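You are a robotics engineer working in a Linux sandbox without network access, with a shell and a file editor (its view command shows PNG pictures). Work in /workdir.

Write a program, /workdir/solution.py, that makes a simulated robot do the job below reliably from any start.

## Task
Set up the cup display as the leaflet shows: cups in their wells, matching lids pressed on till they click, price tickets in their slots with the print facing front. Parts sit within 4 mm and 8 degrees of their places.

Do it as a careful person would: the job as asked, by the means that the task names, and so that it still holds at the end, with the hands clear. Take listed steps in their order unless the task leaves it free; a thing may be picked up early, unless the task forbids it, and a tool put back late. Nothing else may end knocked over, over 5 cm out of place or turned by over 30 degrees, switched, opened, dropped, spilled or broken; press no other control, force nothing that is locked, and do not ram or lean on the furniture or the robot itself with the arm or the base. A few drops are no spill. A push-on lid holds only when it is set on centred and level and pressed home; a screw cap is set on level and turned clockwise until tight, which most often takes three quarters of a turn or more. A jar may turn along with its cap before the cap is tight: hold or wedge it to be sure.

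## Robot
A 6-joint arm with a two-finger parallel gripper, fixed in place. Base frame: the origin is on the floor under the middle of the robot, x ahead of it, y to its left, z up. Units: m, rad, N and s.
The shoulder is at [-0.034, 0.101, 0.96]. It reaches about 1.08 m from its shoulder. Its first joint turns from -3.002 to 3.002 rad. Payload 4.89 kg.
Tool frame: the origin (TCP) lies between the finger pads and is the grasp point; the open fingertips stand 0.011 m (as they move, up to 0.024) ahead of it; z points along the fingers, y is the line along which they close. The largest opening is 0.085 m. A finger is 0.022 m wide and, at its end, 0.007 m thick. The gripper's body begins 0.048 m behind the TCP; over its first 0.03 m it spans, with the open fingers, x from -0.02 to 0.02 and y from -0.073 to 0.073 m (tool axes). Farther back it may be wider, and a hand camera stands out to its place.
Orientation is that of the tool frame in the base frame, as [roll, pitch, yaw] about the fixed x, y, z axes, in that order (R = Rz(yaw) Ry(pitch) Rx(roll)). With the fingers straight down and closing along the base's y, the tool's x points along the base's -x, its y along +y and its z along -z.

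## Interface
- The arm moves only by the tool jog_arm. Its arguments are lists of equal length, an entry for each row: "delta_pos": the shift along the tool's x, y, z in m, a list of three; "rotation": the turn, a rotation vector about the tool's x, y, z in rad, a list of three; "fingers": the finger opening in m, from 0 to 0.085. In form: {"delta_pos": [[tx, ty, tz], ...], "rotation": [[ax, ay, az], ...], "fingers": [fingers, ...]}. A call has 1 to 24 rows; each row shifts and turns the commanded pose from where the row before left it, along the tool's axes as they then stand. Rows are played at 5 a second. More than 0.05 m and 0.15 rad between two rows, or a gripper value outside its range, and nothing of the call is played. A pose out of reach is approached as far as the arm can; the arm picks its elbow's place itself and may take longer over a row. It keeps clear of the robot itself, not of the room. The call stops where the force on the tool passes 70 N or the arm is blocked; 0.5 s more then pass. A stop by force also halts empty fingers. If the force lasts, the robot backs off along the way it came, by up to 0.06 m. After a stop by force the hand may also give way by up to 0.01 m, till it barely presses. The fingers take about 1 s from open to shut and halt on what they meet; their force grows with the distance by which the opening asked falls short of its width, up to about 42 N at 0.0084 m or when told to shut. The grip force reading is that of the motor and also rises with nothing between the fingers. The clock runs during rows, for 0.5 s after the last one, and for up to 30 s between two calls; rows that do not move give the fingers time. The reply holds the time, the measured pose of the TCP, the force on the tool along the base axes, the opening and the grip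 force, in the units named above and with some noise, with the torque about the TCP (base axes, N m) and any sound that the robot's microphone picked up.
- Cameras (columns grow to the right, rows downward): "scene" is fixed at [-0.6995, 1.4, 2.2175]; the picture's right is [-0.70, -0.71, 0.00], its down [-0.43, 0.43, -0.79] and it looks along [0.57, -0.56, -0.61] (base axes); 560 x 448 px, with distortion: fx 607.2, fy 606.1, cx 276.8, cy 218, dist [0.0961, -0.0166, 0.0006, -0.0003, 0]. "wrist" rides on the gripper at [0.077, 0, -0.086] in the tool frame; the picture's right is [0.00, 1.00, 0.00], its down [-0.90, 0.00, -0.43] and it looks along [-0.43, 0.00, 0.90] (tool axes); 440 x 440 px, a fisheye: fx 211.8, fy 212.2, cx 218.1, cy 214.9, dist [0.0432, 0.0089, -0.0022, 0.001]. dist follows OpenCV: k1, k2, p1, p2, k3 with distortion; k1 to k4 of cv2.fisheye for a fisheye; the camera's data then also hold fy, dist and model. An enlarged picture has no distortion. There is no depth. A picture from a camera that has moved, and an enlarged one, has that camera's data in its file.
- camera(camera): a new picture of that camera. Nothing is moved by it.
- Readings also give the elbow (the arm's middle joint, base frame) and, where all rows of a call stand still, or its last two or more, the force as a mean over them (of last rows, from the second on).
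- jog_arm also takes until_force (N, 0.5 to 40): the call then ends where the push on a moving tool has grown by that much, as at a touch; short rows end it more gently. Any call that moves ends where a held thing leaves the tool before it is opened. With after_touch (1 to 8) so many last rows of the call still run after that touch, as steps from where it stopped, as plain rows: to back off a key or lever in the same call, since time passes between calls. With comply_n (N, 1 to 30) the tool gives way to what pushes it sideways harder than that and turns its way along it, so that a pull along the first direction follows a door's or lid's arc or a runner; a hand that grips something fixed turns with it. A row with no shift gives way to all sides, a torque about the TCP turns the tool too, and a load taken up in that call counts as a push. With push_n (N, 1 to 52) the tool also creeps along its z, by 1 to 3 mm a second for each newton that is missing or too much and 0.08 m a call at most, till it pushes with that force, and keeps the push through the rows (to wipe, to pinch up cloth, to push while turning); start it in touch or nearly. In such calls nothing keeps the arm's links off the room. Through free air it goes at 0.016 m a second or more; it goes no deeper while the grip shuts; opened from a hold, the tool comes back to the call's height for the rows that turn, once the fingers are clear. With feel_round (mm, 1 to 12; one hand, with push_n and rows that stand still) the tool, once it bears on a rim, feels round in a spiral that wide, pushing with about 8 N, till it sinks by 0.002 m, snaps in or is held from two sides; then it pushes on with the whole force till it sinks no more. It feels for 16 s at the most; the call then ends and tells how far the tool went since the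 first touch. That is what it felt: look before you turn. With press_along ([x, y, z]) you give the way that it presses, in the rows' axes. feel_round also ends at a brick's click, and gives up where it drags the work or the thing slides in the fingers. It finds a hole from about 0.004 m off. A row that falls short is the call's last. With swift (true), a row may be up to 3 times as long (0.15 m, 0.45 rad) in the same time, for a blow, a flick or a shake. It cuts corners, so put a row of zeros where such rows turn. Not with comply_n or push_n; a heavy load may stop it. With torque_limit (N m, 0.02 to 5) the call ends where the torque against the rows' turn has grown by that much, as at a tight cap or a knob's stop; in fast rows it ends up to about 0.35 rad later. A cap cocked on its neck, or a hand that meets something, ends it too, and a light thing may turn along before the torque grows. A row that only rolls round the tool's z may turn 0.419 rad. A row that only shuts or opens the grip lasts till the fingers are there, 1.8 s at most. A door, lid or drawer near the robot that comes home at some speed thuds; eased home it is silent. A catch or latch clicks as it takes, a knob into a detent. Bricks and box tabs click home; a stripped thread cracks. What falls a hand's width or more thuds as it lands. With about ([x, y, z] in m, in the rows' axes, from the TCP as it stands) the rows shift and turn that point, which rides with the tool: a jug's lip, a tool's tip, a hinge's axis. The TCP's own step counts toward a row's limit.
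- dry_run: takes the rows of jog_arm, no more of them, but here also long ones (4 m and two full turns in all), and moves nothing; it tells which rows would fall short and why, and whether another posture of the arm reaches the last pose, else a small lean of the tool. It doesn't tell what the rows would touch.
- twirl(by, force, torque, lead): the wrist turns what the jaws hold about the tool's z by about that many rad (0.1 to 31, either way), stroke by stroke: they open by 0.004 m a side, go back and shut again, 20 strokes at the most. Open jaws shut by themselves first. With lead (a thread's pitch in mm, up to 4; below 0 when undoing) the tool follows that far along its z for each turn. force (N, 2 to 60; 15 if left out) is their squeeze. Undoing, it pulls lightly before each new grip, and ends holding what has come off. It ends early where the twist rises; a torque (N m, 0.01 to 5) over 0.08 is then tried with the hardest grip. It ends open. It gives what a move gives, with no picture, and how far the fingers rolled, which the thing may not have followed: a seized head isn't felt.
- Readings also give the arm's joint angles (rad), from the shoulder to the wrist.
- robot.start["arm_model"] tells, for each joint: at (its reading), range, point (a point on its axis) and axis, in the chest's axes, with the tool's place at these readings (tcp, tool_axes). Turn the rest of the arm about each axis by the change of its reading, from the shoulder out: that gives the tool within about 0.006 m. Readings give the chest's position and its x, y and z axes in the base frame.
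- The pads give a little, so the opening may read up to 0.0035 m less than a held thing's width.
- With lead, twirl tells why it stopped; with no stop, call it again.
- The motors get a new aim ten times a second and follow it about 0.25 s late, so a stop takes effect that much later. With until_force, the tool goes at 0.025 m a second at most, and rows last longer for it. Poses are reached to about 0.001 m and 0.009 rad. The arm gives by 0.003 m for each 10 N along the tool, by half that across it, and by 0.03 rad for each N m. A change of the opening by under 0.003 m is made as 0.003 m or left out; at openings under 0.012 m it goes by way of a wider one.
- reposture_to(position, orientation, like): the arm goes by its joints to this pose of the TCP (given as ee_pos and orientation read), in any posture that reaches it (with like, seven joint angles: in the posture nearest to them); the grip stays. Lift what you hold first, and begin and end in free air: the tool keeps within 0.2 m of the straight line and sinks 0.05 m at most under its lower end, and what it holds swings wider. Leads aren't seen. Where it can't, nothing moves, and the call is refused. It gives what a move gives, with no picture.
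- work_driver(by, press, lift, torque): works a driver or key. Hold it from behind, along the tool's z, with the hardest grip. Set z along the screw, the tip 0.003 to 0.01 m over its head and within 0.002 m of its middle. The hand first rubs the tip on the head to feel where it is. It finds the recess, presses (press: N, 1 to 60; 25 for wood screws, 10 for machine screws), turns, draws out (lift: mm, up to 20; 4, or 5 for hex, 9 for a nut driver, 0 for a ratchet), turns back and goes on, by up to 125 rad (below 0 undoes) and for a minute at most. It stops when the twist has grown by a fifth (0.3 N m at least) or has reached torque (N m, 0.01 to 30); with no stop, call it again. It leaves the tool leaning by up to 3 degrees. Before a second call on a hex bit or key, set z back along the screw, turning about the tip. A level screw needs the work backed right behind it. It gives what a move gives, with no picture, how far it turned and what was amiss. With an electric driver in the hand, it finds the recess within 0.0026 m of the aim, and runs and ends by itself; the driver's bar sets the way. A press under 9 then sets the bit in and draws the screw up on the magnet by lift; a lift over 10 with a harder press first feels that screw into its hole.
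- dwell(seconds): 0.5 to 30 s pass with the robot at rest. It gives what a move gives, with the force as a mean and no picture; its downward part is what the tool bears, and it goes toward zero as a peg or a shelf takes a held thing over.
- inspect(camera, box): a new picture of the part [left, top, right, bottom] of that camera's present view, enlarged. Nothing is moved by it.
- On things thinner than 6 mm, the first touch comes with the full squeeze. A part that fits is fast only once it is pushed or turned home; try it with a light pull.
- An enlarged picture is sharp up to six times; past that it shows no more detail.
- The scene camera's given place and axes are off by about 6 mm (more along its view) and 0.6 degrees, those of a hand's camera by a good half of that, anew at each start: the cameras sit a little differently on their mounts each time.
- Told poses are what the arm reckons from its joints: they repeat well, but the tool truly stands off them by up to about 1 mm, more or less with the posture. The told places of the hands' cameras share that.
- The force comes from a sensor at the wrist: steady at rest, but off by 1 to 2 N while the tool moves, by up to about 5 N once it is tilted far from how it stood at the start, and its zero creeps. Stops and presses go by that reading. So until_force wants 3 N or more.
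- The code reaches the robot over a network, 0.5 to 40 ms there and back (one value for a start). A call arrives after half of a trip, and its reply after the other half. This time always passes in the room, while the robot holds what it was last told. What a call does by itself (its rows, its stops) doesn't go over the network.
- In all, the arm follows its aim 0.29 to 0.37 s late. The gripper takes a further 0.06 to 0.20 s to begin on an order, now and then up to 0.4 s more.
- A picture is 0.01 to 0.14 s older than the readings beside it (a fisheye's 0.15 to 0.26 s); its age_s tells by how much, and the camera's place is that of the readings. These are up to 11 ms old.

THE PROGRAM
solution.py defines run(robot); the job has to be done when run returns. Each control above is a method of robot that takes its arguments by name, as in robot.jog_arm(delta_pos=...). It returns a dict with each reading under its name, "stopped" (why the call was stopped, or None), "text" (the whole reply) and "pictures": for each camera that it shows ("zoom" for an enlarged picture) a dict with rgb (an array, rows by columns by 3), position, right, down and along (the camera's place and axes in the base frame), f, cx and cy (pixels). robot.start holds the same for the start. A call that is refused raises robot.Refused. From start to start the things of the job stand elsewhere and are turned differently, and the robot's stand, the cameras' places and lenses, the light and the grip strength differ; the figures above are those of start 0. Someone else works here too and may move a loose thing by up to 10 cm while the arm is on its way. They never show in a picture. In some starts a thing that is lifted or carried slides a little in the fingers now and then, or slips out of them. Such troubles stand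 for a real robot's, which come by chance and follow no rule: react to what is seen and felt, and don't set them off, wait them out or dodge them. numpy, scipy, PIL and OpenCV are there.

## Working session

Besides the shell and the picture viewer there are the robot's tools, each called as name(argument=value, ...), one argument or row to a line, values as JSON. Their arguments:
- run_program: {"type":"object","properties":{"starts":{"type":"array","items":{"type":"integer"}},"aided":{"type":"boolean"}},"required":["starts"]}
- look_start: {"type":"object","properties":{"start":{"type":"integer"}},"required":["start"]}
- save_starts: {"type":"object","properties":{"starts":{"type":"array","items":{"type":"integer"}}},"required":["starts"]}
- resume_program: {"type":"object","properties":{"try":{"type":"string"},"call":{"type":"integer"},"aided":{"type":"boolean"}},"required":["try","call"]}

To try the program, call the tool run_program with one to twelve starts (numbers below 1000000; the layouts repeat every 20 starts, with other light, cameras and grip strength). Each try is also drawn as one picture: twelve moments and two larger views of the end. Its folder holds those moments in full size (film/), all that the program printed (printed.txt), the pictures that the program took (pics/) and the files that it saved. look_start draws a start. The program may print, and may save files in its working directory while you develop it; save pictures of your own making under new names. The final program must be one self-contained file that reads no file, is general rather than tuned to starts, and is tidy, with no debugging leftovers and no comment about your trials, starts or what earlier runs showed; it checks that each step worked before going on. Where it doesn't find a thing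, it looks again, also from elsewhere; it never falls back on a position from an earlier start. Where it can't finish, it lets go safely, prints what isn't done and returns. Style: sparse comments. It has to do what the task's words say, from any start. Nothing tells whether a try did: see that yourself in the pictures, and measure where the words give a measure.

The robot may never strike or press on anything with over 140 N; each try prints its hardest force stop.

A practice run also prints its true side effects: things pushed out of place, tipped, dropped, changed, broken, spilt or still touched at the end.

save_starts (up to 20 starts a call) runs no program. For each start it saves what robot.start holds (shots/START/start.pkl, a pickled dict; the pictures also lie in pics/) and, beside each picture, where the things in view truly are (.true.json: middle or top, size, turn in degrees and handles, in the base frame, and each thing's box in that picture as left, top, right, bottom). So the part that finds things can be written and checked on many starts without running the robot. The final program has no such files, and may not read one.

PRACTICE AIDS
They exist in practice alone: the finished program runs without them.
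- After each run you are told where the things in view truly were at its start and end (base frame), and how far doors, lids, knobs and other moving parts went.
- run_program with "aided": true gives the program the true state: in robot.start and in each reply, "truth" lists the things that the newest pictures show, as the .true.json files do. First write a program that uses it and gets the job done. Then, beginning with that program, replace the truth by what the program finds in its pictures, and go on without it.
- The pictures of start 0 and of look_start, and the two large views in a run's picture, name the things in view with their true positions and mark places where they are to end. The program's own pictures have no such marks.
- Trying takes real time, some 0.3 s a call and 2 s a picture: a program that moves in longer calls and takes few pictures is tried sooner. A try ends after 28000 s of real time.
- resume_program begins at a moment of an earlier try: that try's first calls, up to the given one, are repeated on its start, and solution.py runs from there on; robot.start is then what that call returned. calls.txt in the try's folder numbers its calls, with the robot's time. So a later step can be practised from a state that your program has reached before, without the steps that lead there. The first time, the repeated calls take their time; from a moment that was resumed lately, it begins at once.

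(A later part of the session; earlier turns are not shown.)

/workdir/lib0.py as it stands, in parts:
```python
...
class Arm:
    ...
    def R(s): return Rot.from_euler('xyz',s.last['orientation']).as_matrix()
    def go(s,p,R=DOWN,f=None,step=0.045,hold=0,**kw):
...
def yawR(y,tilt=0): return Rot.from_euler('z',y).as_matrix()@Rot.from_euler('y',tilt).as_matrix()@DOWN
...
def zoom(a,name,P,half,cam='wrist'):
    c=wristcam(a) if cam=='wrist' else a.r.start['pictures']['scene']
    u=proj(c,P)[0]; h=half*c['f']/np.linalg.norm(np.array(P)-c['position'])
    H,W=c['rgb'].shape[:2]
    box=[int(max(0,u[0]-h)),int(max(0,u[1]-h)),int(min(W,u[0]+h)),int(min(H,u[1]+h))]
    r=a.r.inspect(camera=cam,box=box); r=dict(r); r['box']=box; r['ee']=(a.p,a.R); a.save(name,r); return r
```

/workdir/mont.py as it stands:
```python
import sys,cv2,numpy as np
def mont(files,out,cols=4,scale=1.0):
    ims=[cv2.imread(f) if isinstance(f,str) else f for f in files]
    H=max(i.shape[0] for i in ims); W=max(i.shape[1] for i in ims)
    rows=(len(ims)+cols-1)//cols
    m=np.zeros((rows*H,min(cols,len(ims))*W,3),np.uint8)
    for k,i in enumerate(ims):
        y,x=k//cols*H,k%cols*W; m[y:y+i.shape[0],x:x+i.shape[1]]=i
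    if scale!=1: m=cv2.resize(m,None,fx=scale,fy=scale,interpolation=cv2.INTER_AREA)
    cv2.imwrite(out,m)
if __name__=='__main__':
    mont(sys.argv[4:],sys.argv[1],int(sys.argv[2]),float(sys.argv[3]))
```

View /workdir/tmp/a.png

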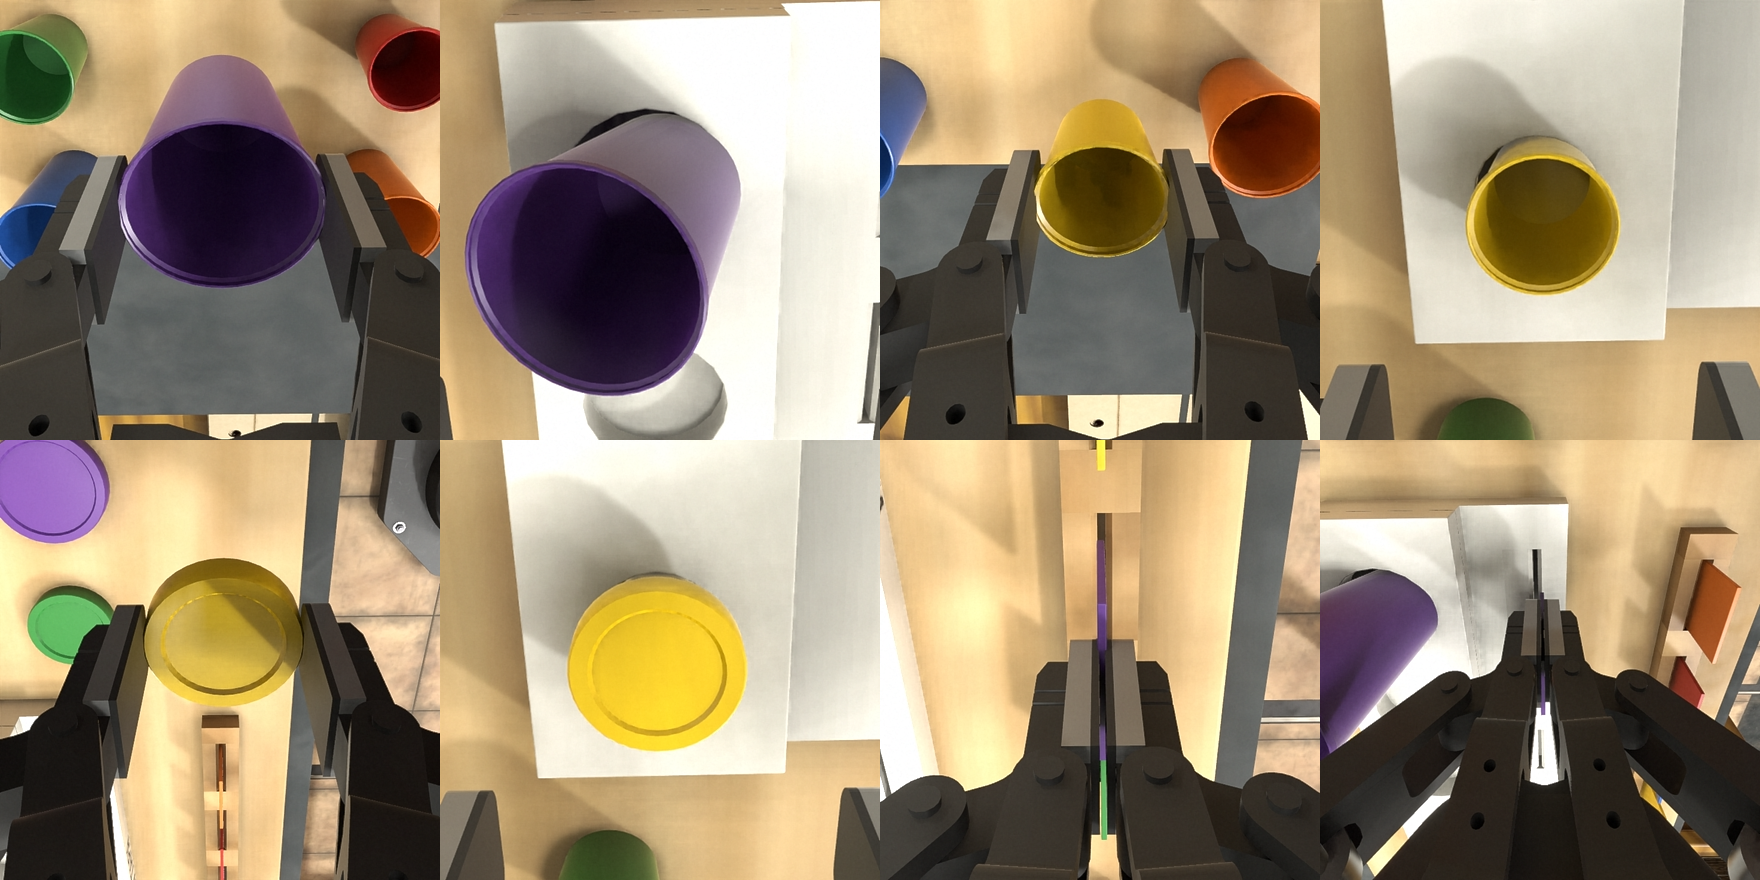

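View /workdir/tmp/b.png

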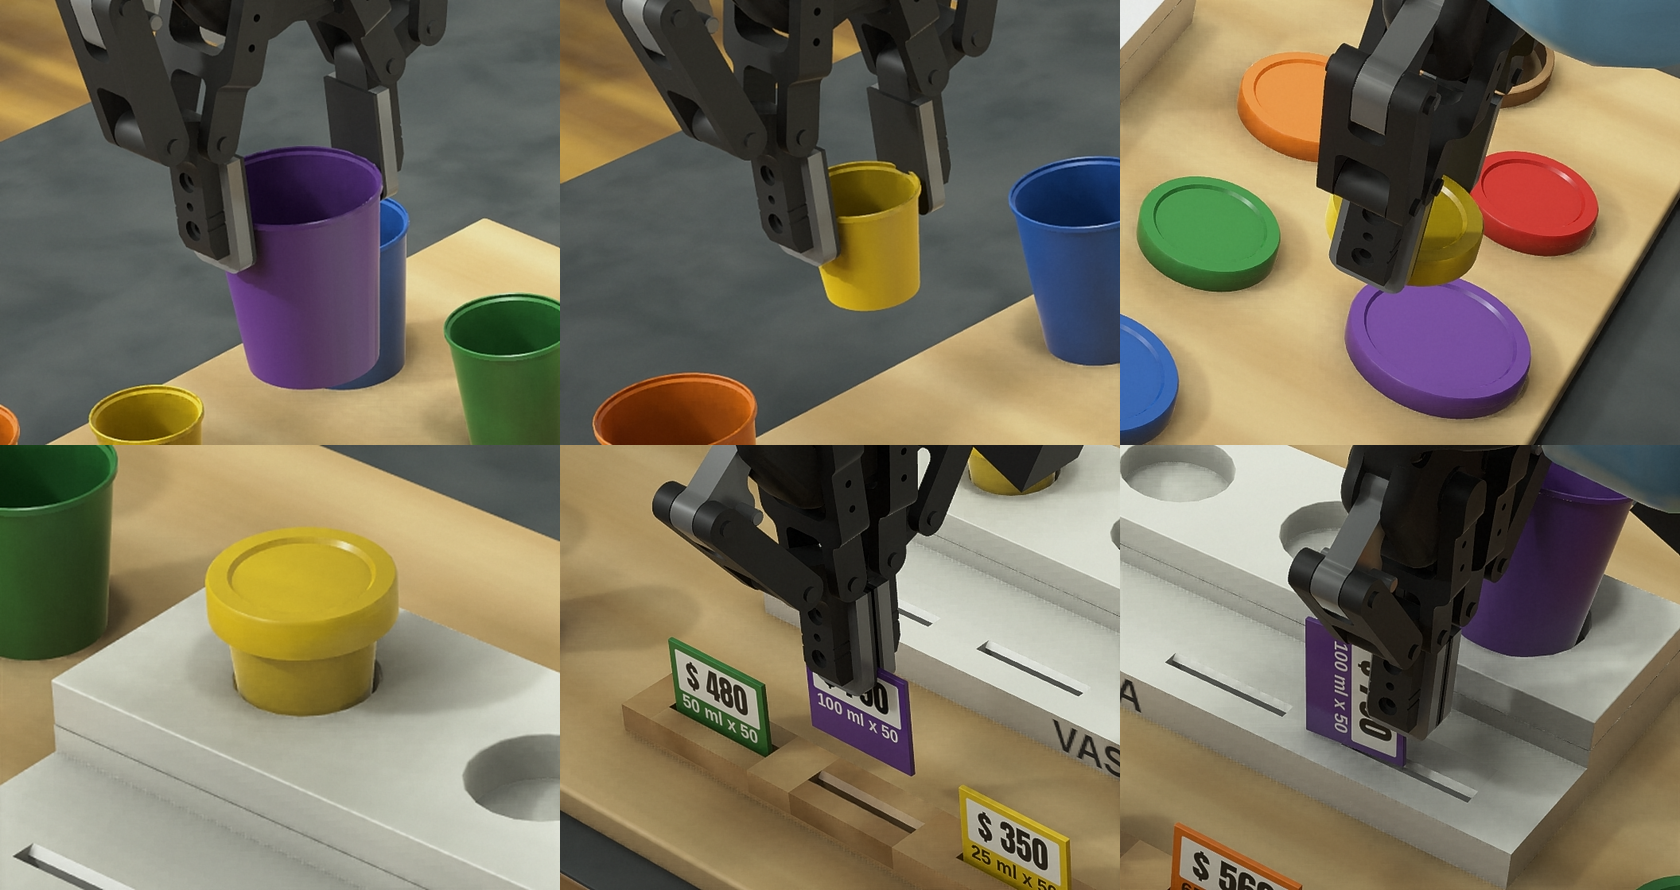

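```bash
cd /workdir; cat lib0.py > solution.py; cat >> solution.py <<'EOF'
def run(robot):
    a=Arm(robot); R=yawR(np.pi/2)
    a.go([0.72,0.1,0.9],R,hold=2)
    cp=np.array([0.72,0.1,0.9]); log=[]
    def jog(tag,d,n=1,hold=0,**kw):
        nonlocal cp
        cp=cp+d
        dd=(R.T@np.array(d)/n).tolist()
        a.last=robot.jog_arm(delta_pos=[dd]*n+[[0,0,0]]*hold,rotation=[[0,0,0]]*(n+hold),fingers=[a.f]*(n+hold),**kw)
        e=(a.p-cp)*1e3; w=Rot.from_matrix(a.R@R.T).as_rotvec()*1e3
        print(tag,((cp-[0.72,0.1,0.9])*1e3).round(1),e.round(1),w.round(0),a.last['joint angles'])
    for k in range(2):
      for d in ([0.02,0,0],[-0.02,0,0],[0,0.02,0],[0,-0.02,0],[0,0,0.02]):
        d=np.array(d); jog('out',d); jog('back',-d,hold=k*3)
    for k in range(12): jog('x',[0.0004,0,0])
    for k in range(12): jog('y',[0,0.0004,0])
    for k in range(14): jog('z',[0,0,-0.001],until_force=5)
    r=robot.dwell(seconds=3); print(r['ee_pos'],r['orientation'])
    print(robot.dry_run(delta_pos=[[0,0,0.01]],rotation=[[0,0,0]],fingers=[0.085])['text'])
EOF
```

```text
(no output)
```

run_program(
  starts=[1],
)

```text
start 1: the program ran to its end; ended at 61 s after 61 calls; force stops 0; side effects: none; picture: runs/006_start1/film.png
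truly, at the start (base frame, m): yellow cup middle [0.636, 0.472, 0.749], turned 77.0 degrees; red cup middle [0.57, 0.407, 0.752], turned -90.0 degrees; green cup middle [0.74, 0.407, 0.754], turned -90.0 degrees; orange cup middle [0.57, 0.49, 0.757], turned -90.0 degrees; blue cup middle [0.74, 0.49, 0.76], turned -90.0 degrees; purple cup middle [0.655, 0.407, 0.762], turned -90.0 degrees; yellow price ticket middle [0.567, 0.165, 0.752], turned -90.0 degrees; red price ticket middle [0.567, 0.034, 0.752], turned -90.0 degrees; green price ticket middle [0.567, 0.295, 0.752], turned -90.0 degrees; orange price ticket middle [0.567, -0.031, 0.752], turned -90.0 degrees; blue price ticket middle [0.567, 0.099, 0.752], turned -90.0 degrees; purple price ticket middle [0.567, 0.23, 0.752], turned -90.0 degrees; yellow lid middle [0.565, -0.228, 0.737], turned -90.0 degrees; red lid middle [0.739, -0.228, 0.737], turned -90.0 degrees; green lid middle [0.652, -0.143, 0.737], turned -90.0 degrees; orange lid middle [0.739, -0.143, 0.737], turned -90.0 degrees
truly, at the end (base frame, m): yellow cup middle [0.636, 0.472, 0.749], turned 77.0 degrees; red cup middle [0.57, 0.407, 0.752], turned -90.0 degrees; green cup middle [0.74, 0.407, 0.754], turned -90.0 degrees; orange cup middle [0.57, 0.49, 0.757], turned -90.0 degrees; blue cup middle [0.74, 0.49, 0.76], turned -90.0 degrees; purple cup middle [0.655, 0.407, 0.762], turned -90.0 degrees; yellow price ticket middle [0.567, 0.165, 0.752], turned -90.0 degrees; red price ticket middle [0.567, 0.034, 0.752], turned -90.0 degrees; green price ticket middle [0.567, 0.295, 0.752], turned -90.0 degrees; orange price ticket middle [0.567, -0.031, 0.752], turned -90.0 degrees; blue price ticket middle [0.567, 0.099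, 0.752], turned -90.0 degrees; purple price ticket middle [0.567, 0.23, 0.752], turned -90.0 degrees; yellow lid middle [0.565, -0.228, 0.737], turned -90.0 degrees; red lid middle [0.739, -0.228, 0.737], turned -90.0 degrees; green lid middle [0.652, -0.143, 0.737], turned -90.0 degrees; orange lid middle [0.739, -0.143, 0.737], turned -90.0 degrees
0.049, 0.529, 0.0, 1.534, 2.061, 1.574, -1.62]
y [4.8 1.2 0. ] [ 0.2  0.3 -0.8] [-3.  2. -0.] [-0.047, 0.529, 0.0, 1.534, 2.061, 1.576, -1.618]
y [4.8 1.6 0. ] [ 0.2 -0.1 -0.8] [-3.  2. -0.] [-0.047, 0.529, 0.0, 1.534, 2.061, 1.574, -1.618]
y [4.8 2.  0. ] [ 0.2 -0.5 -0.7] [-3.  2. -0.] [-0.047, 0.529, 0.0, 1.534, 2.061, 1.574, -1.618]
y [4.8 2.4 0. ] [-0.4 -0.2 -0.6] [-3.  2. -0.] [-0.047, 0.529, 0.0, 1.536, 2.061, 1.574, -1.616]
y [4.8 2.8 0. ] [ 0.4  0.1 -0.6] [-3.  4. -0.] [-0.045, 0.531, 0.0, 1.532, 2.059, 1.576, -1.616]
y [4.8 3.2 0. ] [ 0.4 -0.3 -0.5] [-3.  2. -0.] [-0.045, 0.531, 0.0, 1.532, 2.059, 1.574, -1.616]
y [4.8 3.6 0. ] [ 0.   0.1 -0.5] [-3.  2. -0.] [-0.044, 0.529, 0.0, 1.534, 2.061, 1.574, -1.614]
y [4.8 4.  0. ] [ 0.  -0.4 -0.5] [-3.  2. -0.] [-0.044, 0.529, 0.0, 1.534, 2.061, 1.574, -1.614]
y [4.8 4.4 0. ] [ 0.7 -0.2 -0.7] [-3.  4. -0.] [-0.044, 0.531, 0.0, 1.531, 2.059, 1.574, -1.613]
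y [4.8 4.8 0. ] [ 0.2  0.3 -0.6] [-3.  2. -0.] [-0.042, 0.531, 0.0, 1.532, 2.061, 1.574, -1.613]
z [ 4.8  4.8 -1. ] [ 0.1  0.1 -0.7] [-3.  2. -0.] [-0.042, 0.531, 0.0, 1.534, 2.063, 1.574, -1.613]
z [ 4.8  4.8 -2. ] [-0.1  0.2 -0.9] [-3.  2. -0.] [-0.042, 0.532, 0.0, 1.536, 2.065, 1.574, -1.613]
z [ 4.8  4.8 -3. ] [ 0.1  0.  -1.1] [-3.  2. -0.] [-0.042, 0.534, 0.0, 1.536, 2.066, 1.574, -1.613]
z [ 4.8  4.8 -4. ] [ 0.   0.3 -0.8] [-3.  2. -0.] [-0.042, 0.534, 0.0, 1.538, 2.07, 1.574, -1.613]
z [ 4.8  4.8 -5. ] [-0.2  0.1 -0.3] [-3.  2. -0.] [-0.042, 0.536, 0.0, 1.538, 2.072, 1.574, -1.613]
z [ 4.8  4.8 -6. ] [-0.2  0.2 -0.6] [-3.  2. -0.] [-0.042, 0.536, 0.0, 1.539, 2.073, 1.574, -1.613]
z [ 4.8  4.8 -7. ] [ 0.   0.2 -0.7] [-3.  2. -0.] [-0.042, 0.538, 0.0, 1.541, 2.075, 1.574, -1.613]
z [ 4.8  4.8 -8. ] [-0.1  0.2 -0.7] [-3.  2. -0.] [-0.042, 0.539, 0.0, 1.541, 2.079, 1.574, -1.613]
z [ 4.8  4.8 -9. ] [ 0.   0.1 -0.7] [-3.  2. -0.] [-0.042, 0.539, 0.0, 1.543, 2.08, 1.574, -1.613]
z [  4.8   4.8 -10. ] [-0.1  0.  -0.5] [-3.  2. -0.] [-0.042, 0.541, 0.0, 1.545, 2.082, 1.574, -1.613]
z [  4.8   4.8 -11. ] [ 0.1  0.1 -0.7] [-3.  2. -0.] [-0.042, 0.543, 0.0, 1.545, 2.086, 1.574, -1.613]
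z [  4.8   4.8 -12. ] [-0.1 -0.1 -0.7] [-3.  2. -0.] [-0.042, 0.543, 0.0, 1.546, 2.087, 1.574, -1.613]
z [  4.8   4.8 -13. ] [ 0.   0.1 -0.9] [-3.  2. -0.] [-0.042, 0.545, 0.0, 1.546, 2.089, 1.574, -1.613]
z [  4.8   4.8 -14. ] [-0.3 -0.2 -0.5] [-3.  2. -0.] [-0.042, 0.546, 0.0, 1.548, 2.091, 1.574, -1.613]
[0.7245, 0.1046, 0.8855] [3.14, -0.003, -1.571]
every row is in reach
```

```bash
cd /workdir; head -34 runs/006_start1/printed.txt | cut -c1-120
```

```text
out [20.  0.  0.] [ 0.1 -0.3 -0.3] [-5.  4. -0.] [-0.049, 0.56, 0.0, 1.482, 2.039, 1.576, -1.62]
back [0. 0. 0.] [ 0.1 -0.1 -0.4] [-3.  2. -0.] [-0.051, 0.517, 0.0, 1.553, 2.07, 1.574, -1.62]
out [-20.   0.   0.] [ 0.  -0.2 -0.8] [-3.  2. -0.] [-0.052, 0.476, 0.0, 1.62, 2.094, 1.574, -1.621]
back [0. 0. 0.] [-0.1 -0.1  0. ] [-5.  4. -0.] [-0.051, 0.518, 0.0, 1.55, 2.065, 1.576, -1.62]
out [ 0. 20.  0.] [ 0.1 -0.2 -0.3] [-5.  2. -2.] [-0.019, 0.525, 0.0, 1.539, 2.063, 1.576, -1.59]
back [0. 0. 0.] [ 0.4  0.1 -0.2] [-3.  2. -0.] [-0.051, 0.518, 0.0, 1.55, 2.066, 1.574, -1.62]
out [  0. -20.   0.] [-0.1  0.5 -0.4] [-3.  2. -0.] [-0.08, 0.511, 0.0, 1.56, 2.07, 1.574, -1.651]
back [0. 0. 0.] [-0.1  0.1 -0.2] [-5.  2. -2.] [-0.049, 0.517, 0.0, 1.552, 2.066, 1.576, -1.62]
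out [ 0.  0. 20.] [-0.3  0.  -0.7] [-3.  2. -0.] [-0.051, 0.496, 0.0, 1.529, 2.025, 1.574, -1.62]
back [0. 0. 0.] [ 0.   0.  -0.1] [-3.  4. -0.] [-0.051, 0.518, 0.0, 1.552, 2.066, 1.574, -1.62]
out [20.  0.  0.] [ 0.  -0.1 -1.1] [-5.  4. -0.] [-0.049, 0.562, 0.0, 1.482, 2.04, 1.576, -1.618]
back [0. 0. 0.] [ 0.5  0.3 -0.6] [-3.  2. -0.] [-0.049, 0.518, 0.0, 1.55, 2.066, 1.576, -1.62]
out [-20.   0.   0.] [ 0.4 -0.4 -0.6] [-3.  2. -0.] [-0.052, 0.476, 0.0, 1.618, 2.093, 1.574, -1.621]
back [0. 0. 0.] [ 0.   0.2 -0.6] [-3.  2. -0.] [-0.051, 0.518, 0.0, 1.552, 2.068, 1.574, -1.62]
out [ 0. 20.  0.] [-0.1  0.1 -0.5] [-5.  2. -2.] [-0.019, 0.525, 0.0, 1.541, 2.063, 1.576, -1.588]
back [0. 0. 0.] [ 0.2  0.2 -0.5] [-3.  2. -0.] [-0.049, 0.518, 0.0, 1.552, 2.066, 1.576, -1.62]
out [  0. -20.   0.] [-0.1  0.3 -0.7] [-3.  2. -0.] [-0.08, 0.513, 0.0, 1.56, 2.072, 1.574, -1.651]
back [0. 0. 0.] [ 0.3  0.  -0.4] [-3.  2. -0.] [-0.051, 0.518, 0.0, 1.55, 2.066, 1.574, -1.62]
out [ 0.  0. 20.] [ 0.1 -0.1 -0.7] [-3.  2. -0.] [-0.051, 0.497, 0.0, 1.529, 2.023, 1.574, -1.62]
back [0. 0. 0.] [ 0.2 -0.1 -0.6] [-3.  2. -0.] [-0.051, 0.518, 0.0, 1.552, 2.068, 1.574, -1.62]
x [0.4 0.  0. ] [-0.1 -0.1 -0.6] [-3.  2. -0.] [-0.051, 0.518, 0.0, 1.552, 2.068, 1.574, -1.62]
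x [0.8 0.  0. ] [-0.5 -0.1 -0.6] [-3.  2. -0.] [-0.051, 0.518, 0.0, 1.552, 2.068, 1.574, -1.62]
x [1.2 0.  0. ] [-0.2  0.4 -0.7] [-3.  2. -0.] [-0.049, 0.52, 0.0, 1.548, 2.066, 1.576, -1.62]
x [1.6 0.  0. ] [ 0.  -0.4 -0.7] [-3.  2. -0.] [-0.051, 0.522, 0.0, 1.546, 2.065, 1.574, -1.62]
x [2. 0. 0.] [-0.4 -0.3 -0.7] [-3.  2. -0.] [-0.051, 0.522, 0.0, 1.546, 2.066, 1.574, -1.62]
x [2.4 0.  0. ] [ 0.1  0.4 -0.8] [-3.  2. -0.] [-0.049, 0.524, 0.0, 1.543, 2.065, 1.576, -1.62]
x [2.8 0.  0. ] [-0.3  0.4 -0.8] [-3.  2. -0.] [-0.049, 0.524, 0.0, 1.543, 2.065, 1.574, -1.62]
x [3.2 0.  0. ] [-0.2 -0.4 -0.6] [-3.  2. -0.] [-0.051, 0.525, 0.0, 1.541, 2.063, 1.574, -1.621]
x [3.6 0.  0. ] [ 0.1  0.2 -0.8] [-3.  2. -0.] [-0.049, 0.527, 0.0, 1.538, 2.063, 1.576, -1.62]
x [4. 0. 0.] [-0.3  0.2 -0.7] [-3.  2. -0.] [-0.049, 0.527, 0.0, 1.538, 2.063, 1.574, -1.62]
x [4.4 0.  0. ] [-0.7  0.2 -0.7] [-3.  2. -0.] [-0.049, 0.527, 0.0, 1.538, 2.063, 1.574, -1.62]
x [4.8 0.  0. ] [ 0.   0.  -0.9] [-3.  2. -0.] [-0.049, 0.529, 0.0, 1.534, 2.061, 1.574, -1.62]
y [4.8 0.4 0. ] [ 0.  -0.3 -0.8] [-3.  2. -0.] [-0.049, 0.529, 0.0, 1.534, 2.061, 1.574, -1.62]
y [4.8 0.8 0. ] [ 0.  -0.7 -0.9] [-3.  2. -0.] [-0.049, 0.529, 0.0, 1.534, 2.061, 1.574, -1.62]
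```

```bash
cd /workdir; cat > lib1.py <<'EOF'
def tip(w): return 0.0105+np.sqrt(0.0575**2-(w/2-0.0057)**2)-0.044
def show(tag,r):
    extra=[l[:110] for l in r['text'].split('\n') if not l.split(':')[0] in ('t','ee_pos','orientation','contact_force','wrist_torque','opening','finger_force','joint angles','elbow','chest position','chest axes',"joints allow a turn about the tool's z of")]
    print(tag,r['t'],r['ee_pos'],'F',r['contact_force'],'w',r['opening'],r['finger_force'],extra,[k for k in r if 'hear' in k or 'sound' in k])
class Arm2(Arm):
    def __init__(s,robot):
        Arm.__init__(s,robot); s.cp=s.p; s.cR=s.R; s.k=1
    def go(s,p,R=None,f=None,step=0.045,hold=0,**kw):
        if f is not None: s.f=f
        if R is None: R=s.cR
        p=np.array(p,float); p0,R0=s.cp,s.cR
        rv=Rot.from_matrix(R0.T@R).as_rotvec()
        n=max(1,int(np.ceil(max(np.linalg.norm(p-p0)/step,np.linalg.norm(rv)/0.14))))
        dp=[];dr=[];Rc=R0
        for i in range(n):
            dp.append((Rc.T@(p-p0)/n).tolist()); dr.append((rv/n).tolist()); Rc=Rc@Rot.from_rotvec(rv/n).as_matrix()
        dp+=[[0,0,0]]*hold; dr+=[[0,0,0]]*hold
        for i in range(0,len(dp),24):
            s.last=s.r.jog_arm(delta_pos=dp[i:i+24],rotation=dr[i:i+24],fingers=[s.f]*len(dp[i:i+24]),**kw)
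        s.cp,s.cR=p,R
        if s.last['stopped'] or 'push_n' in kw: s.cp=np.array([p[0],p[1],s.p[2]])
        elif np.linalg.norm(s.last['contact_force'])<1.5:
            s.k+=1; g=max(0.2,1/s.k); s.cp=p+g*(s.p-p); s.cR=Rot.from_rotvec(g*Rot.from_matrix(s.R@R.T).as_rotvec()).as_matrix()@R
        return s.last
EOF
cat lib0.py lib1.py > solution.py; cat >> solution.py <<'EOF'
CUPS=dict(y=([0.636,0.472],.034,.037),r=([0.57,0.407],.039,.040),g=([0.74,0.407],.044,.044),o=([0.57,0.49],.050,.048),b=([0.74,0.49],.055,.051),p=([0.655,0.407],.060,.054))
LIDS=dict(y=[0.565,-0.228],r=[0.739,-0.228],g=[0.652,-0.143],o=[0.739,-0.143],b=[0.565,-0.143],p=[0.652,-0.228])
def run(robot):
    a=Arm2(robot); R=yawR(np.pi/2)
    Rb=yawR(0.75)
    for i,w in enumerate((0.0,0.05,0.07)):
        a.go([0.55,0.0,0.90],Rb,f=w,hold=4); zoom(a,f'g{i}',a.p+[0,0,0.04],0.09,'scene')
    a.go([0.55,0.0,0.90],yawR(0.75-np.pi/2),f=0.05,hold=4); zoom(a,'g3',a.p+[0,0,0.05],0.12,'scene')
    for j,yaw in enumerate((0,np.pi/2)):
        for k,(c,h,d) in CUPS.items():
            a.go([*c,0.86],yawR(yaw),f=0.085,hold=2); zoom(a,f'cup{k}{j}',[*c,0.732+h*.6],0.05)
    a.go([0.65,0.3,0.9],R)
    for j,yaw in enumerate((np.pi/2,0)):
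        a.go([0.65,-0.143,0.9],yawR(yaw))
        for k,c in LIDS.items():
            a.go([*c,0.82],yawR(yaw),hold=2); zoom(a,f'lid{k}{j}',[*c,0.737],0.045)
    a.go([0.65,-0.143,0.9],R)
    X,Y,yaw,pitch=0.72157,0.13206,0.00587,0.06782
    def disp(x,i): return np.array([X+x-yaw*(2.5-i)*pitch,Y+(2.5-i)*pitch+yaw*x])
    def dz(d,**kw): return a.go(a.cp+[0,0,d],**kw)
    for i,k in ((5,'p'),(2,'g')):
        c,h,d=CUPS[k]; w=disp(0,i)
        a.go([*c,0.89],R,f=d+0.012); z=0.732+h-0.014+tip(d)
        a.go([*c,z+0.03],R); show('at cup',a.go([*c,z],R)); show('grip',dz(0,f=d-0.007,hold=4))
        dz(0.075); a.go([*w,z+0.075],R); show('over',a.go([*w,z+0.037],R,hold=2)); zoom(a,f'h{k}',a.p+[0,0,-0.02],0.055)
        show('down',dz(-0.02,step=0.002,until_force=3))
        if a.p[2]>z+0.028: show('feel',dz(0,hold=3,push_n=8,feel_round=3))
        show('open',dz(0,f=d+0.012,hold=3)); a.go([*w,0.89],R,hold=2); zoom(a,f'in{k}',[*w,0.79],0.05)
        c=LIDS[k]; d+=0.006
        a.go([*c,0.89],R,f=d+0.012); z=0.7335+tip(d)
        a.go([*c,z+0.02],R); show('at lid',a.go([*c,z],R)); show('grip',dz(0,f=d-0.012 if k=='p' else d-0.005,hold=4))
        a.go([*c,0.86],R); a.go([*w,0.86],R); show('over',a.go([*w,z+0.022+h+0.003],R,hold=2)); zoom(a,f'hl{k}',a.p+[0,0,-0.02],0.055)
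        show('down',dz(-0.015,step=0.002,until_force=3))
        if k=='p':
            for n in range(9): show('press',dz(-0.001))
        show('open',dz(0,f=d+0.012,hold=3)); zl=a.p[2]; a.go([*w,0.88],R,hold=2); zoom(a,f'on{k}',[*w,0.80],0.05)
        a.go([*w,0.754+h+0.004+0.024+0.005],R,f=0.02,hold=3); show('top',dz(-0.012,step=0.002,until_force=3))
        for n in range(9): show('press top',dz(-0.001))
        a.go([*w,0.88],R,f=d+0.012,hold=2)
        a.go([*w,zl+0.001],R); dz(0,f=d-0.005,hold=4); show('test',dz(0.008,hold=2)); zoom(a,f'test{k}',[*w,0.79],0.06,'scene')
        show('down',dz(-0.012,step=0.002,until_force=3)); show('open',dz(0,f=d+0.012,hold=3)); a.go([*w,0.89],R)
    c=[0.5675,0.230]; a.go([*c,0.88],R,f=0.014); z=0.770-0.008+tip(0)
    a.go([*c,z+0.02],R); show('at ticket',a.go([*c,z],R)); show('grip',dz(0,f=0,hold=4))
    show('lift',dz(0.045,hold=2)); w=disp(-0.07,5); w0=w-[0.03,0]
    a.go([w0[0],c[1],z+0.045],R); a.go([*w0,z+0.045],R); a.go([*w0,z+0.017],R,hold=2);  zoom(a,'ht',a.p+[0,0,-0.03],0.05)
    show('over',a.go([*w,z+0.017],R,hold=2)); zoom(a,'ht2',a.p+[0,0,-0.03],0.05)
    show('down',dz(-0.022,step=0.002,until_force=3,hold=2))
    zoom(a,'pt',[*w,0.78],0.07); zoom(a,'pts',[*w,0.80],0.07,'scene')
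    show('open',dz(0,f=0.006,hold=3));  a.go([*w,0.86],R,hold=2)
    zoom(a,'pt2',[*w,0.76],0.05)
EOF
```

```text
(no output)
```

run_program(
  starts=[1],
)

```text
start 1: the program ran to its end; ended at 220 s after 173 calls; force stops 0; side effects: none; picture: runs/007_start1/film.png
truly, at the start (base frame, m): yellow cup middle [0.636, 0.472, 0.749], turned 77.0 degrees; red cup middle [0.57, 0.407, 0.752], turned -90.0 degrees; green cup middle [0.74, 0.407, 0.754], turned -90.0 degrees; orange cup middle [0.57, 0.49, 0.757], turned -90.0 degrees; blue cup middle [0.74, 0.49, 0.76], turned -90.0 degrees; purple cup middle [0.655, 0.407, 0.762], turned -90.0 degrees; yellow price ticket middle [0.567, 0.165, 0.752], turned -90.0 degrees; red price ticket middle [0.567, 0.034, 0.752], turned -90.0 degrees; green price ticket middle [0.567, 0.295, 0.752], turned -90.0 degrees; orange price ticket middle [0.567, -0.031, 0.752], turned -90.0 degrees; blue price ticket middle [0.567, 0.099, 0.752], turned -90.0 degrees; purple price ticket middle [0.567, 0.23, 0.752], turned -90.0 degrees; yellow lid middle [0.565, -0.228, 0.737], turned -90.0 degrees; red lid middle [0.739, -0.228, 0.737], turned -90.0 degrees; green lid middle [0.652, -0.143, 0.737], turned -90.0 degrees; orange lid middle [0.739, -0.143, 0.737], turned -90.0 degrees
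truly, at the end (base frame, m): yellow cup middle [0.636, 0.472, 0.749], turned 77.0 degrees; red cup middle [0.57, 0.407, 0.752], turned -90.0 degrees; green cup middle [0.721, 0.166, 0.776], turned -90.0 degrees; orange cup middle [0.57, 0.49, 0.757], turned -90.0 degrees; blue cup middle [0.74, 0.49, 0.76], turned -90.0 degrees; purple cup middle [0.722, -0.037, 0.784], turned -89.0 degrees; yellow price ticket middle [0.567, 0.165, 0.752], turned -90.0 degrees; red price ticket middle [0.567, 0.034, 0.752], turned -90.0 degrees; green price ticket middle [0.567, 0.295, 0.752], turned -90.0 degrees; orange price ticket middle [0.567, -0.031, 0.752], turned -90.0 degrees; blue price ticket middle [0.567, 0.099, 0.752], turned -90.0 degrees; purple price ticket middle [0.652, -0.038, 0.755], turned -90.0 degrees; yellow lid middle [0.565, -0.228, 0.737], turned -90.0 degrees; red lid middle [0.739, -0.228, 0.737], turned -90.0 degrees; green lid middle [0.721, 0.166, 0.798], turned -98.0 degrees; orange lid middle [0.739, -0.143, 0.737], turned -90.0 degrees
41] F [0.0, -0.3, 0.2] w 0.0497 11.9 ['mean force: [0.17, -0.23, 0.26]'] []
over 175.2 [0.721, 0.1663, 0.8233] F [0.2, -0.1, 0.2] w 0.0493 10.9 ['mean force: [0.5, 0.04, 0.07]'] []
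down 177.2 [0.721, 0.1663, 0.8148] F [0.9, -0.4, 1.5] w 0.0493 11.2 ['stopped in row 7: the force on the tool changed by as much as was asked; the commanded pose now lies on the ro'] []
open 179.1 [0.721, 0.1663, 0.8148] F [0.7, -0.5, 0.4] w 0.0626 0.1 ['mean force: [0.66, -0.45, 0.61]', 'heard: snap'] ['heard']
top 183.9 [0.7211, 0.1663, 0.8265] F [-0.2, 0.0, 1.0] w 0.0199 0.0 ['stopped in row 6: the force on the tool changed by as much as was asked; the commanded pose now lies on the ro'] []
press top 184.8 [0.7212, 0.1663, 0.8264] F [-0.2, 0.0, 2.6] w 0.0199 0.1 [] []
press top 185.7 [0.7212, 0.1663, 0.8262] F [-0.3, -0.1, 4.7] w 0.0199 0.1 [] []
press top 186.5 [0.7215, 0.1663, 0.8261] F [-0.7, -0.1, 6.7] w 0.0199 0.1 [] []
press top 187.4 [0.7221, 0.1663, 0.8256] F [-0.6, -0.1, 9.0] w 0.0199 0.1 [] []
press top 188.3 [0.7221, 0.166, 0.8255] F [-0.5, 0.4, 10.6] w 0.0199 0.1 [] []
press top 189.2 [0.7221, 0.1659, 0.8255] F [-0.2, 0.3, 10.7] w 0.0199 0.0 [] []
press top 190.0 [0.722, 0.166, 0.8254] F [0.2, -0.4, 12.6] w 0.0199 0.1 [] []
press top 190.9 [0.7224, 0.166, 0.8253] F [-0.3, -0.7, 14.9] w 0.0199 0.3 [] []
press top 191.8 [0.7223, 0.1661, 0.8252] F [-0.5, -0.9, 16.8] w 0.0199 0.7 [] []
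test 197.9 [0.7213, 0.1661, 0.8237] F [0.6, -0.6, -0.5] w 0.0493 12.2 ['mean force: [0.43, -0.49, -0.38]'] []
down 199.9 [0.7213, 0.166, 0.815] F [0.6, 0.0, 0.9] w 0.0493 11.9 ['stopped in row 7: the force on the tool changed by as much as was asked; the commanded pose now lies on the ro'] []
open 201.8 [0.7213, 0.166, 0.8151] F [0.3, -0.1, 0.0] w 0.0623 0.0 ['mean force: [0.42, -0.14, 0.24]'] []
at ticket 206.3 [0.5673, 0.2296, 0.7866] F [0.0, -0.2, 0.2] w 0.0143 0.1 [] []
grip 208.4 [0.5673, 0.2296, 0.7866] F [-0.1, 0.1, 0.5] w 0.0021 14.9 ['mean force: [-0.01, -0.13, 0.45]'] []
lift 209.8 [0.5669, 0.2296, 0.8311] F [0.4, 0.0, -0.4] w 0.0021 14.9 ['mean force: [0.1, -0.11, -0.22]'] []
over 215.4 [0.6531, -0.0381, 0.8028] F [0.0, -0.2, -0.1] w 0.0021 15.1 ['mean force: [0.47, -0.13, -0.28]'] []
down 216.9 [0.6528, -0.0382, 0.7976] F [0.0, -0.1, 0.4] w 0.0021 15.5 ['stopped in row 5: the force on the tool changed by as much as was asked; the commanded pose now lies on the ro'] []
open 218.4 [0.6528, -0.0382, 0.7978] F [-0.1, 0.3, 0.5] w 0.0059 0.1 ['mean force: [-0.14, 0.03, 0.37]'] []
```

```bash
cd /workdir; R=runs/007_start1; cut -c1-170 $R/printed.txt | head -64; python3 mont.py tmp/a.png 4 0.85 $R/g?_zoom.png $R/test?_zoom.png $R/pts_zoom.png $R/pt_zoom.png $R/hp_zoom.png $R/hlp_zoom.png $R/ht2_zoom.png $R/pt2_zoom.png
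```

```text
at cup 73.2 [0.6553, 0.4067, 0.7974] F [0.5, 0.0, -0.2] w 0.0665 0.1 [] []
grip 75.2 [0.6552, 0.4067, 0.7977] F [0.4, -0.2, 0.2] w 0.0536 18.1 ['mean force: [0.33, -0.29, 0.27]'] []
over 80.3 [0.7236, -0.0378, 0.8349] F [0.2, 0.7, 0.1] w 0.0536 18.3 ['mean force: [0.73, 0.15, -0.27]'] []
down 81.7 [0.7239, -0.0373, 0.8318] F [0.5, 0.0, 1.1] w 0.0536 18.4 ['stopped in row 4: the force on the tool changed by as much as was asked; the commanded pose now lies
feel 99.0 [0.7234, -0.0364, 0.827] F [-1.1, -2.5, 8.0] w 0.0536 18.3 ['mean force: [-0.77, -0.35, 7.63]', 'the tool went since the first touch: [-0.0003, 0.001, -0.0044]'
open 101.0 [0.7234, -0.0363, 0.8272] F [0.4, -0.2, 0.4] w 0.0665 0.0 ['mean force: [0.33, -0.19, 0.24]'] []
at lid 106.4 [0.6544, -0.2276, 0.7496] F [0.2, 0.2, 0.5] w 0.0724 0.0 [] []
grip 108.5 [0.6546, -0.2276, 0.7511] F [0.0, 0.5, 3.3] w 0.0595 20.7 ['mean force: [-0.04, 0.38, 2.79]'] []
over 112.9 [0.7228, -0.0368, 0.838] F [0.1, -0.1, 3.7] w 0.0595 21.1 ['mean force: [0.33, -0.25, 2.65]'] []
down 114.0 [0.7232, -0.0369, 0.8381] F [0.0, -0.6, 1.8] w 0.0595 20.6 ['stopped in row 3: the force on the tool changed by as much as was asked; the commanded pose now li
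press 114.8 [0.7232, -0.0369, 0.8379] F [0.1, -0.6, 2.5] w 0.0595 21.3 [] []
press 115.7 [0.7232, -0.0369, 0.8376] F [0.4, -0.6, 4.3] w 0.0595 20.8 [] []
press 116.6 [0.7228, -0.0368, 0.8373] F [0.5, -0.1, 6.9] w 0.0595 20.9 [] []
press 117.5 [0.723, -0.0373, 0.8371] F [-0.4, -0.1, 8.6] w 0.0595 20.6 [] []
press 118.4 [0.7229, -0.0367, 0.8369] F [-0.1, -0.1, 8.6] w 0.0595 21.4 [] []
press 119.2 [0.7235, -0.037, 0.8366] F [-1.0, 0.0, 10.7] w 0.0595 21.2 [] []
press 120.1 [0.7235, -0.0371, 0.8354] F [2.0, -0.2, 10.2] w 0.0595 20.8 [] []
press 121.0 [0.7234, -0.0369, 0.8346] F [2.2, 0.2, 10.9] w 0.0595 20.6 [] []
press 121.8 [0.7232, -0.0374, 0.8337] F [2.0, 0.4, 11.3] w 0.0595 20.7 [] []
open 124.6 [0.7233, -0.0371, 0.8343] F [0.4, 0.1, 0.1] w 0.0721 0.0 ['mean force: [0.52, 0.11, 0.28]'] []
top 128.8 [0.7224, -0.037, 0.847] F [-0.9, 0.0, 2.4] w 0.0203 0.0 ['stopped in row 3: the force on the tool changed by as much as was asked; the commanded pose now lies o
press top 129.7 [0.7221, -0.037, 0.8466] F [-0.8, 0.2, 4.0] w 0.0203 1.1 [] []
press top 130.5 [0.7226, -0.0367, 0.8465] F [-1.6, -0.3, 4.9] w 0.0203 1.1 [] []
press top 131.4 [0.7219, -0.0372, 0.8462] F [-1.3, 0.0, 6.5] w 0.0203 0.7 [] []
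press top 132.3 [0.7224, -0.037, 0.8459] F [-2.3, -0.4, 8.5] w 0.0206 1.8 [] []
press top 133.2 [0.7221, -0.0371, 0.8457] F [-2.5, 0.1, 8.7] w 0.0206 1.5 [] []
press top 134.0 [0.7219, -0.0371, 0.8454] F [-2.5, 0.4, 10.7] w 0.0206 1.8 [] []
press top 134.9 [0.7223, -0.0369, 0.8453] F [-3.7, -0.1, 12.9] w 0.0213 2.1 [] []
press top 135.8 [0.722, -0.0371, 0.8451] F [-3.5, 0.3, 15.0] w 0.0213 2.4 [] []
press top 136.7 [0.7224, -0.0372, 0.845] F [-4.7, -0.1, 17.2] w 0.0217 3.3 [] []
test 142.2 [0.7226, -0.0367, 0.8432] F [0.4, -0.1, -0.3] w 0.0549 0.0 ['mean force: [0.3, -0.07, -0.22]'] []
down 143.8 [0.7229, -0.0369, 0.838] F [0.8, -0.1, 1.3] w 0.0553 0.5 ['stopped in row 5: the force on the tool changed by as much as was asked; the commanded pose now lies
open 145.7 [0.7229, -0.0369, 0.8381] F [0.5, -0.2, 0.2] w 0.0721 0.1 ['mean force: [0.62, -0.13, 0.38]', 'heard: snap'] ['heard']
at cup 151.6 [0.739, 0.4065, 0.7838] F [0.5, -0.1, 0.3] w 0.056 0.0 [] []
grip 153.7 [0.739, 0.4065, 0.784] F [0.2, -0.2, 0.2] w 0.0437 17.9 ['mean force: [0.2, -0.19, 0.43]'] []
over 157.9 [0.7219, 0.1666, 0.8209] F [0.5, -0.3, 0.2] w 0.0437 18.3 ['mean force: [0.92, -0.07, -0.12]'] []
down 160.5 [0.722, 0.1665, 0.8061] F [0.7, -0.4, 0.6] w 0.0437 18.2 ['stopped in row 10: the force on the tool changed by as much as was asked; the commanded pose now lie
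open 162.4 [0.722, 0.1665, 0.8061] F [0.6, -0.3, 0.2] w 0.0563 0.0 ['mean force: [0.47, -0.45, 0.26]'] []
at lid 168.3 [0.6524, -0.1436, 0.7541] F [0.1, -0.1, 0.3] w 0.0623 0.1 [] []
grip 170.4 [0.6524, -0.1434, 0.7541] F [0.0, -0.3, 0.2] w 0.0497 11.9 ['mean force: [0.17, -0.23, 0.26]'] []
over 175.2 [0.721, 0.1663, 0.8233] F [0.2, -0.1, 0.2] w 0.0493 10.9 ['mean force: [0.5, 0.04, 0.07]'] []
down 177.2 [0.721, 0.1663, 0.8148] F [0.9, -0.4, 1.5] w 0.0493 11.2 ['stopped in row 7: the force on the tool changed by as much as was asked; the commanded pose now lies
open 179.1 [0.721, 0.1663, 0.8148] F [0.7, -0.5, 0.4] w 0.0626 0.1 ['mean force: [0.66, -0.45, 0.61]', 'heard: snap'] ['heard']
top 183.9 [0.7211, 0.1663, 0.8265] F [-0.2, 0.0, 1.0] w 0.0199 0.0 ['stopped in row 6: the force on the tool changed by as much as was asked; the commanded pose now lies 
press top 184.8 [0.7212, 0.1663, 0.8264] F [-0.2, 0.0, 2.6] w 0.0199 0.1 [] []
press top 185.7 [0.7212, 0.1663, 0.8262] F [-0.3, -0.1, 4.7] w 0.0199 0.1 [] []
press top 186.5 [0.7215, 0.1663, 0.8261] F [-0.7, -0.1, 6.7] w 0.0199 0.1 [] []
press top 187.4 [0.7221, 0.1663, 0.8256] F [-0.6, -0.1, 9.0] w 0.0199 0.1 [] []
press top 188.3 [0.7221, 0.166, 0.8255] F [-0.5, 0.4, 10.6] w 0.0199 0.1 [] []
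press top 189.2 [0.7221, 0.1659, 0.8255] F [-0.2, 0.3, 10.7] w 0.0199 0.0 [] []
press top 190.0 [0.722, 0.166, 0.8254] F [0.2, -0.4, 12.6] w 0.0199 0.1 [] []
press top 190.9 [0.7224, 0.166, 0.8253] F [-0.3, -0.7, 14.9] w 0.0199 0.3 [] []
press top 191.8 [0.7223, 0.1661, 0.8252] F [-0.5, -0.9, 16.8] w 0.0199 0.7 [] []
test 197.9 [0.7213, 0.1661, 0.8237] F [0.6, -0.6, -0.5] w 0.0493 12.2 ['mean force: [0.43, -0.49, -0.38]'] []
down 199.9 [0.7213, 0.166, 0.815] F [0.6, 0.0, 0.9] w 0.0493 11.9 ['stopped in row 7: the force on the tool changed by as much as was asked; the commanded pose now lies o
open 201.8 [0.7213, 0.166, 0.8151] F [0.3, -0.1, 0.0] w 0.0623 0.0 ['mean force: [0.42, -0.14, 0.24]'] []
at ticket 206.3 [0.5673, 0.2296, 0.7866] F [0.0, -0.2, 0.2] w 0.0143 0.1 [] []
grip 208.4 [0.5673, 0.2296, 0.7866] F [-0.1, 0.1, 0.5] w 0.0021 14.9 ['mean force: [-0.01, -0.13, 0.45]'] []
lift 209.8 [0.5669, 0.2296, 0.8311] F [0.4, 0.0, -0.4] w 0.0021 14.9 ['mean force: [0.1, -0.11, -0.22]'] []
over 215.4 [0.6531, -0.0381, 0.8028] F [0.0, -0.2, -0.1] w 0.0021 15.1 ['mean force: [0.47, -0.13, -0.28]'] []
down 216.9 [0.6528, -0.0382, 0.7976] F [0.0, -0.1, 0.4] w 0.0021 15.5 ['stopped in row 5: the force on the tool changed by as much as was asked; the commanded pose now li
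open 218.4 [0.6528, -0.0382, 0.7978] F [-0.1, 0.3, 0.5] w 0.0059 0.1 ['mean force: [-0.14, 0.03, 0.37]'] []
```

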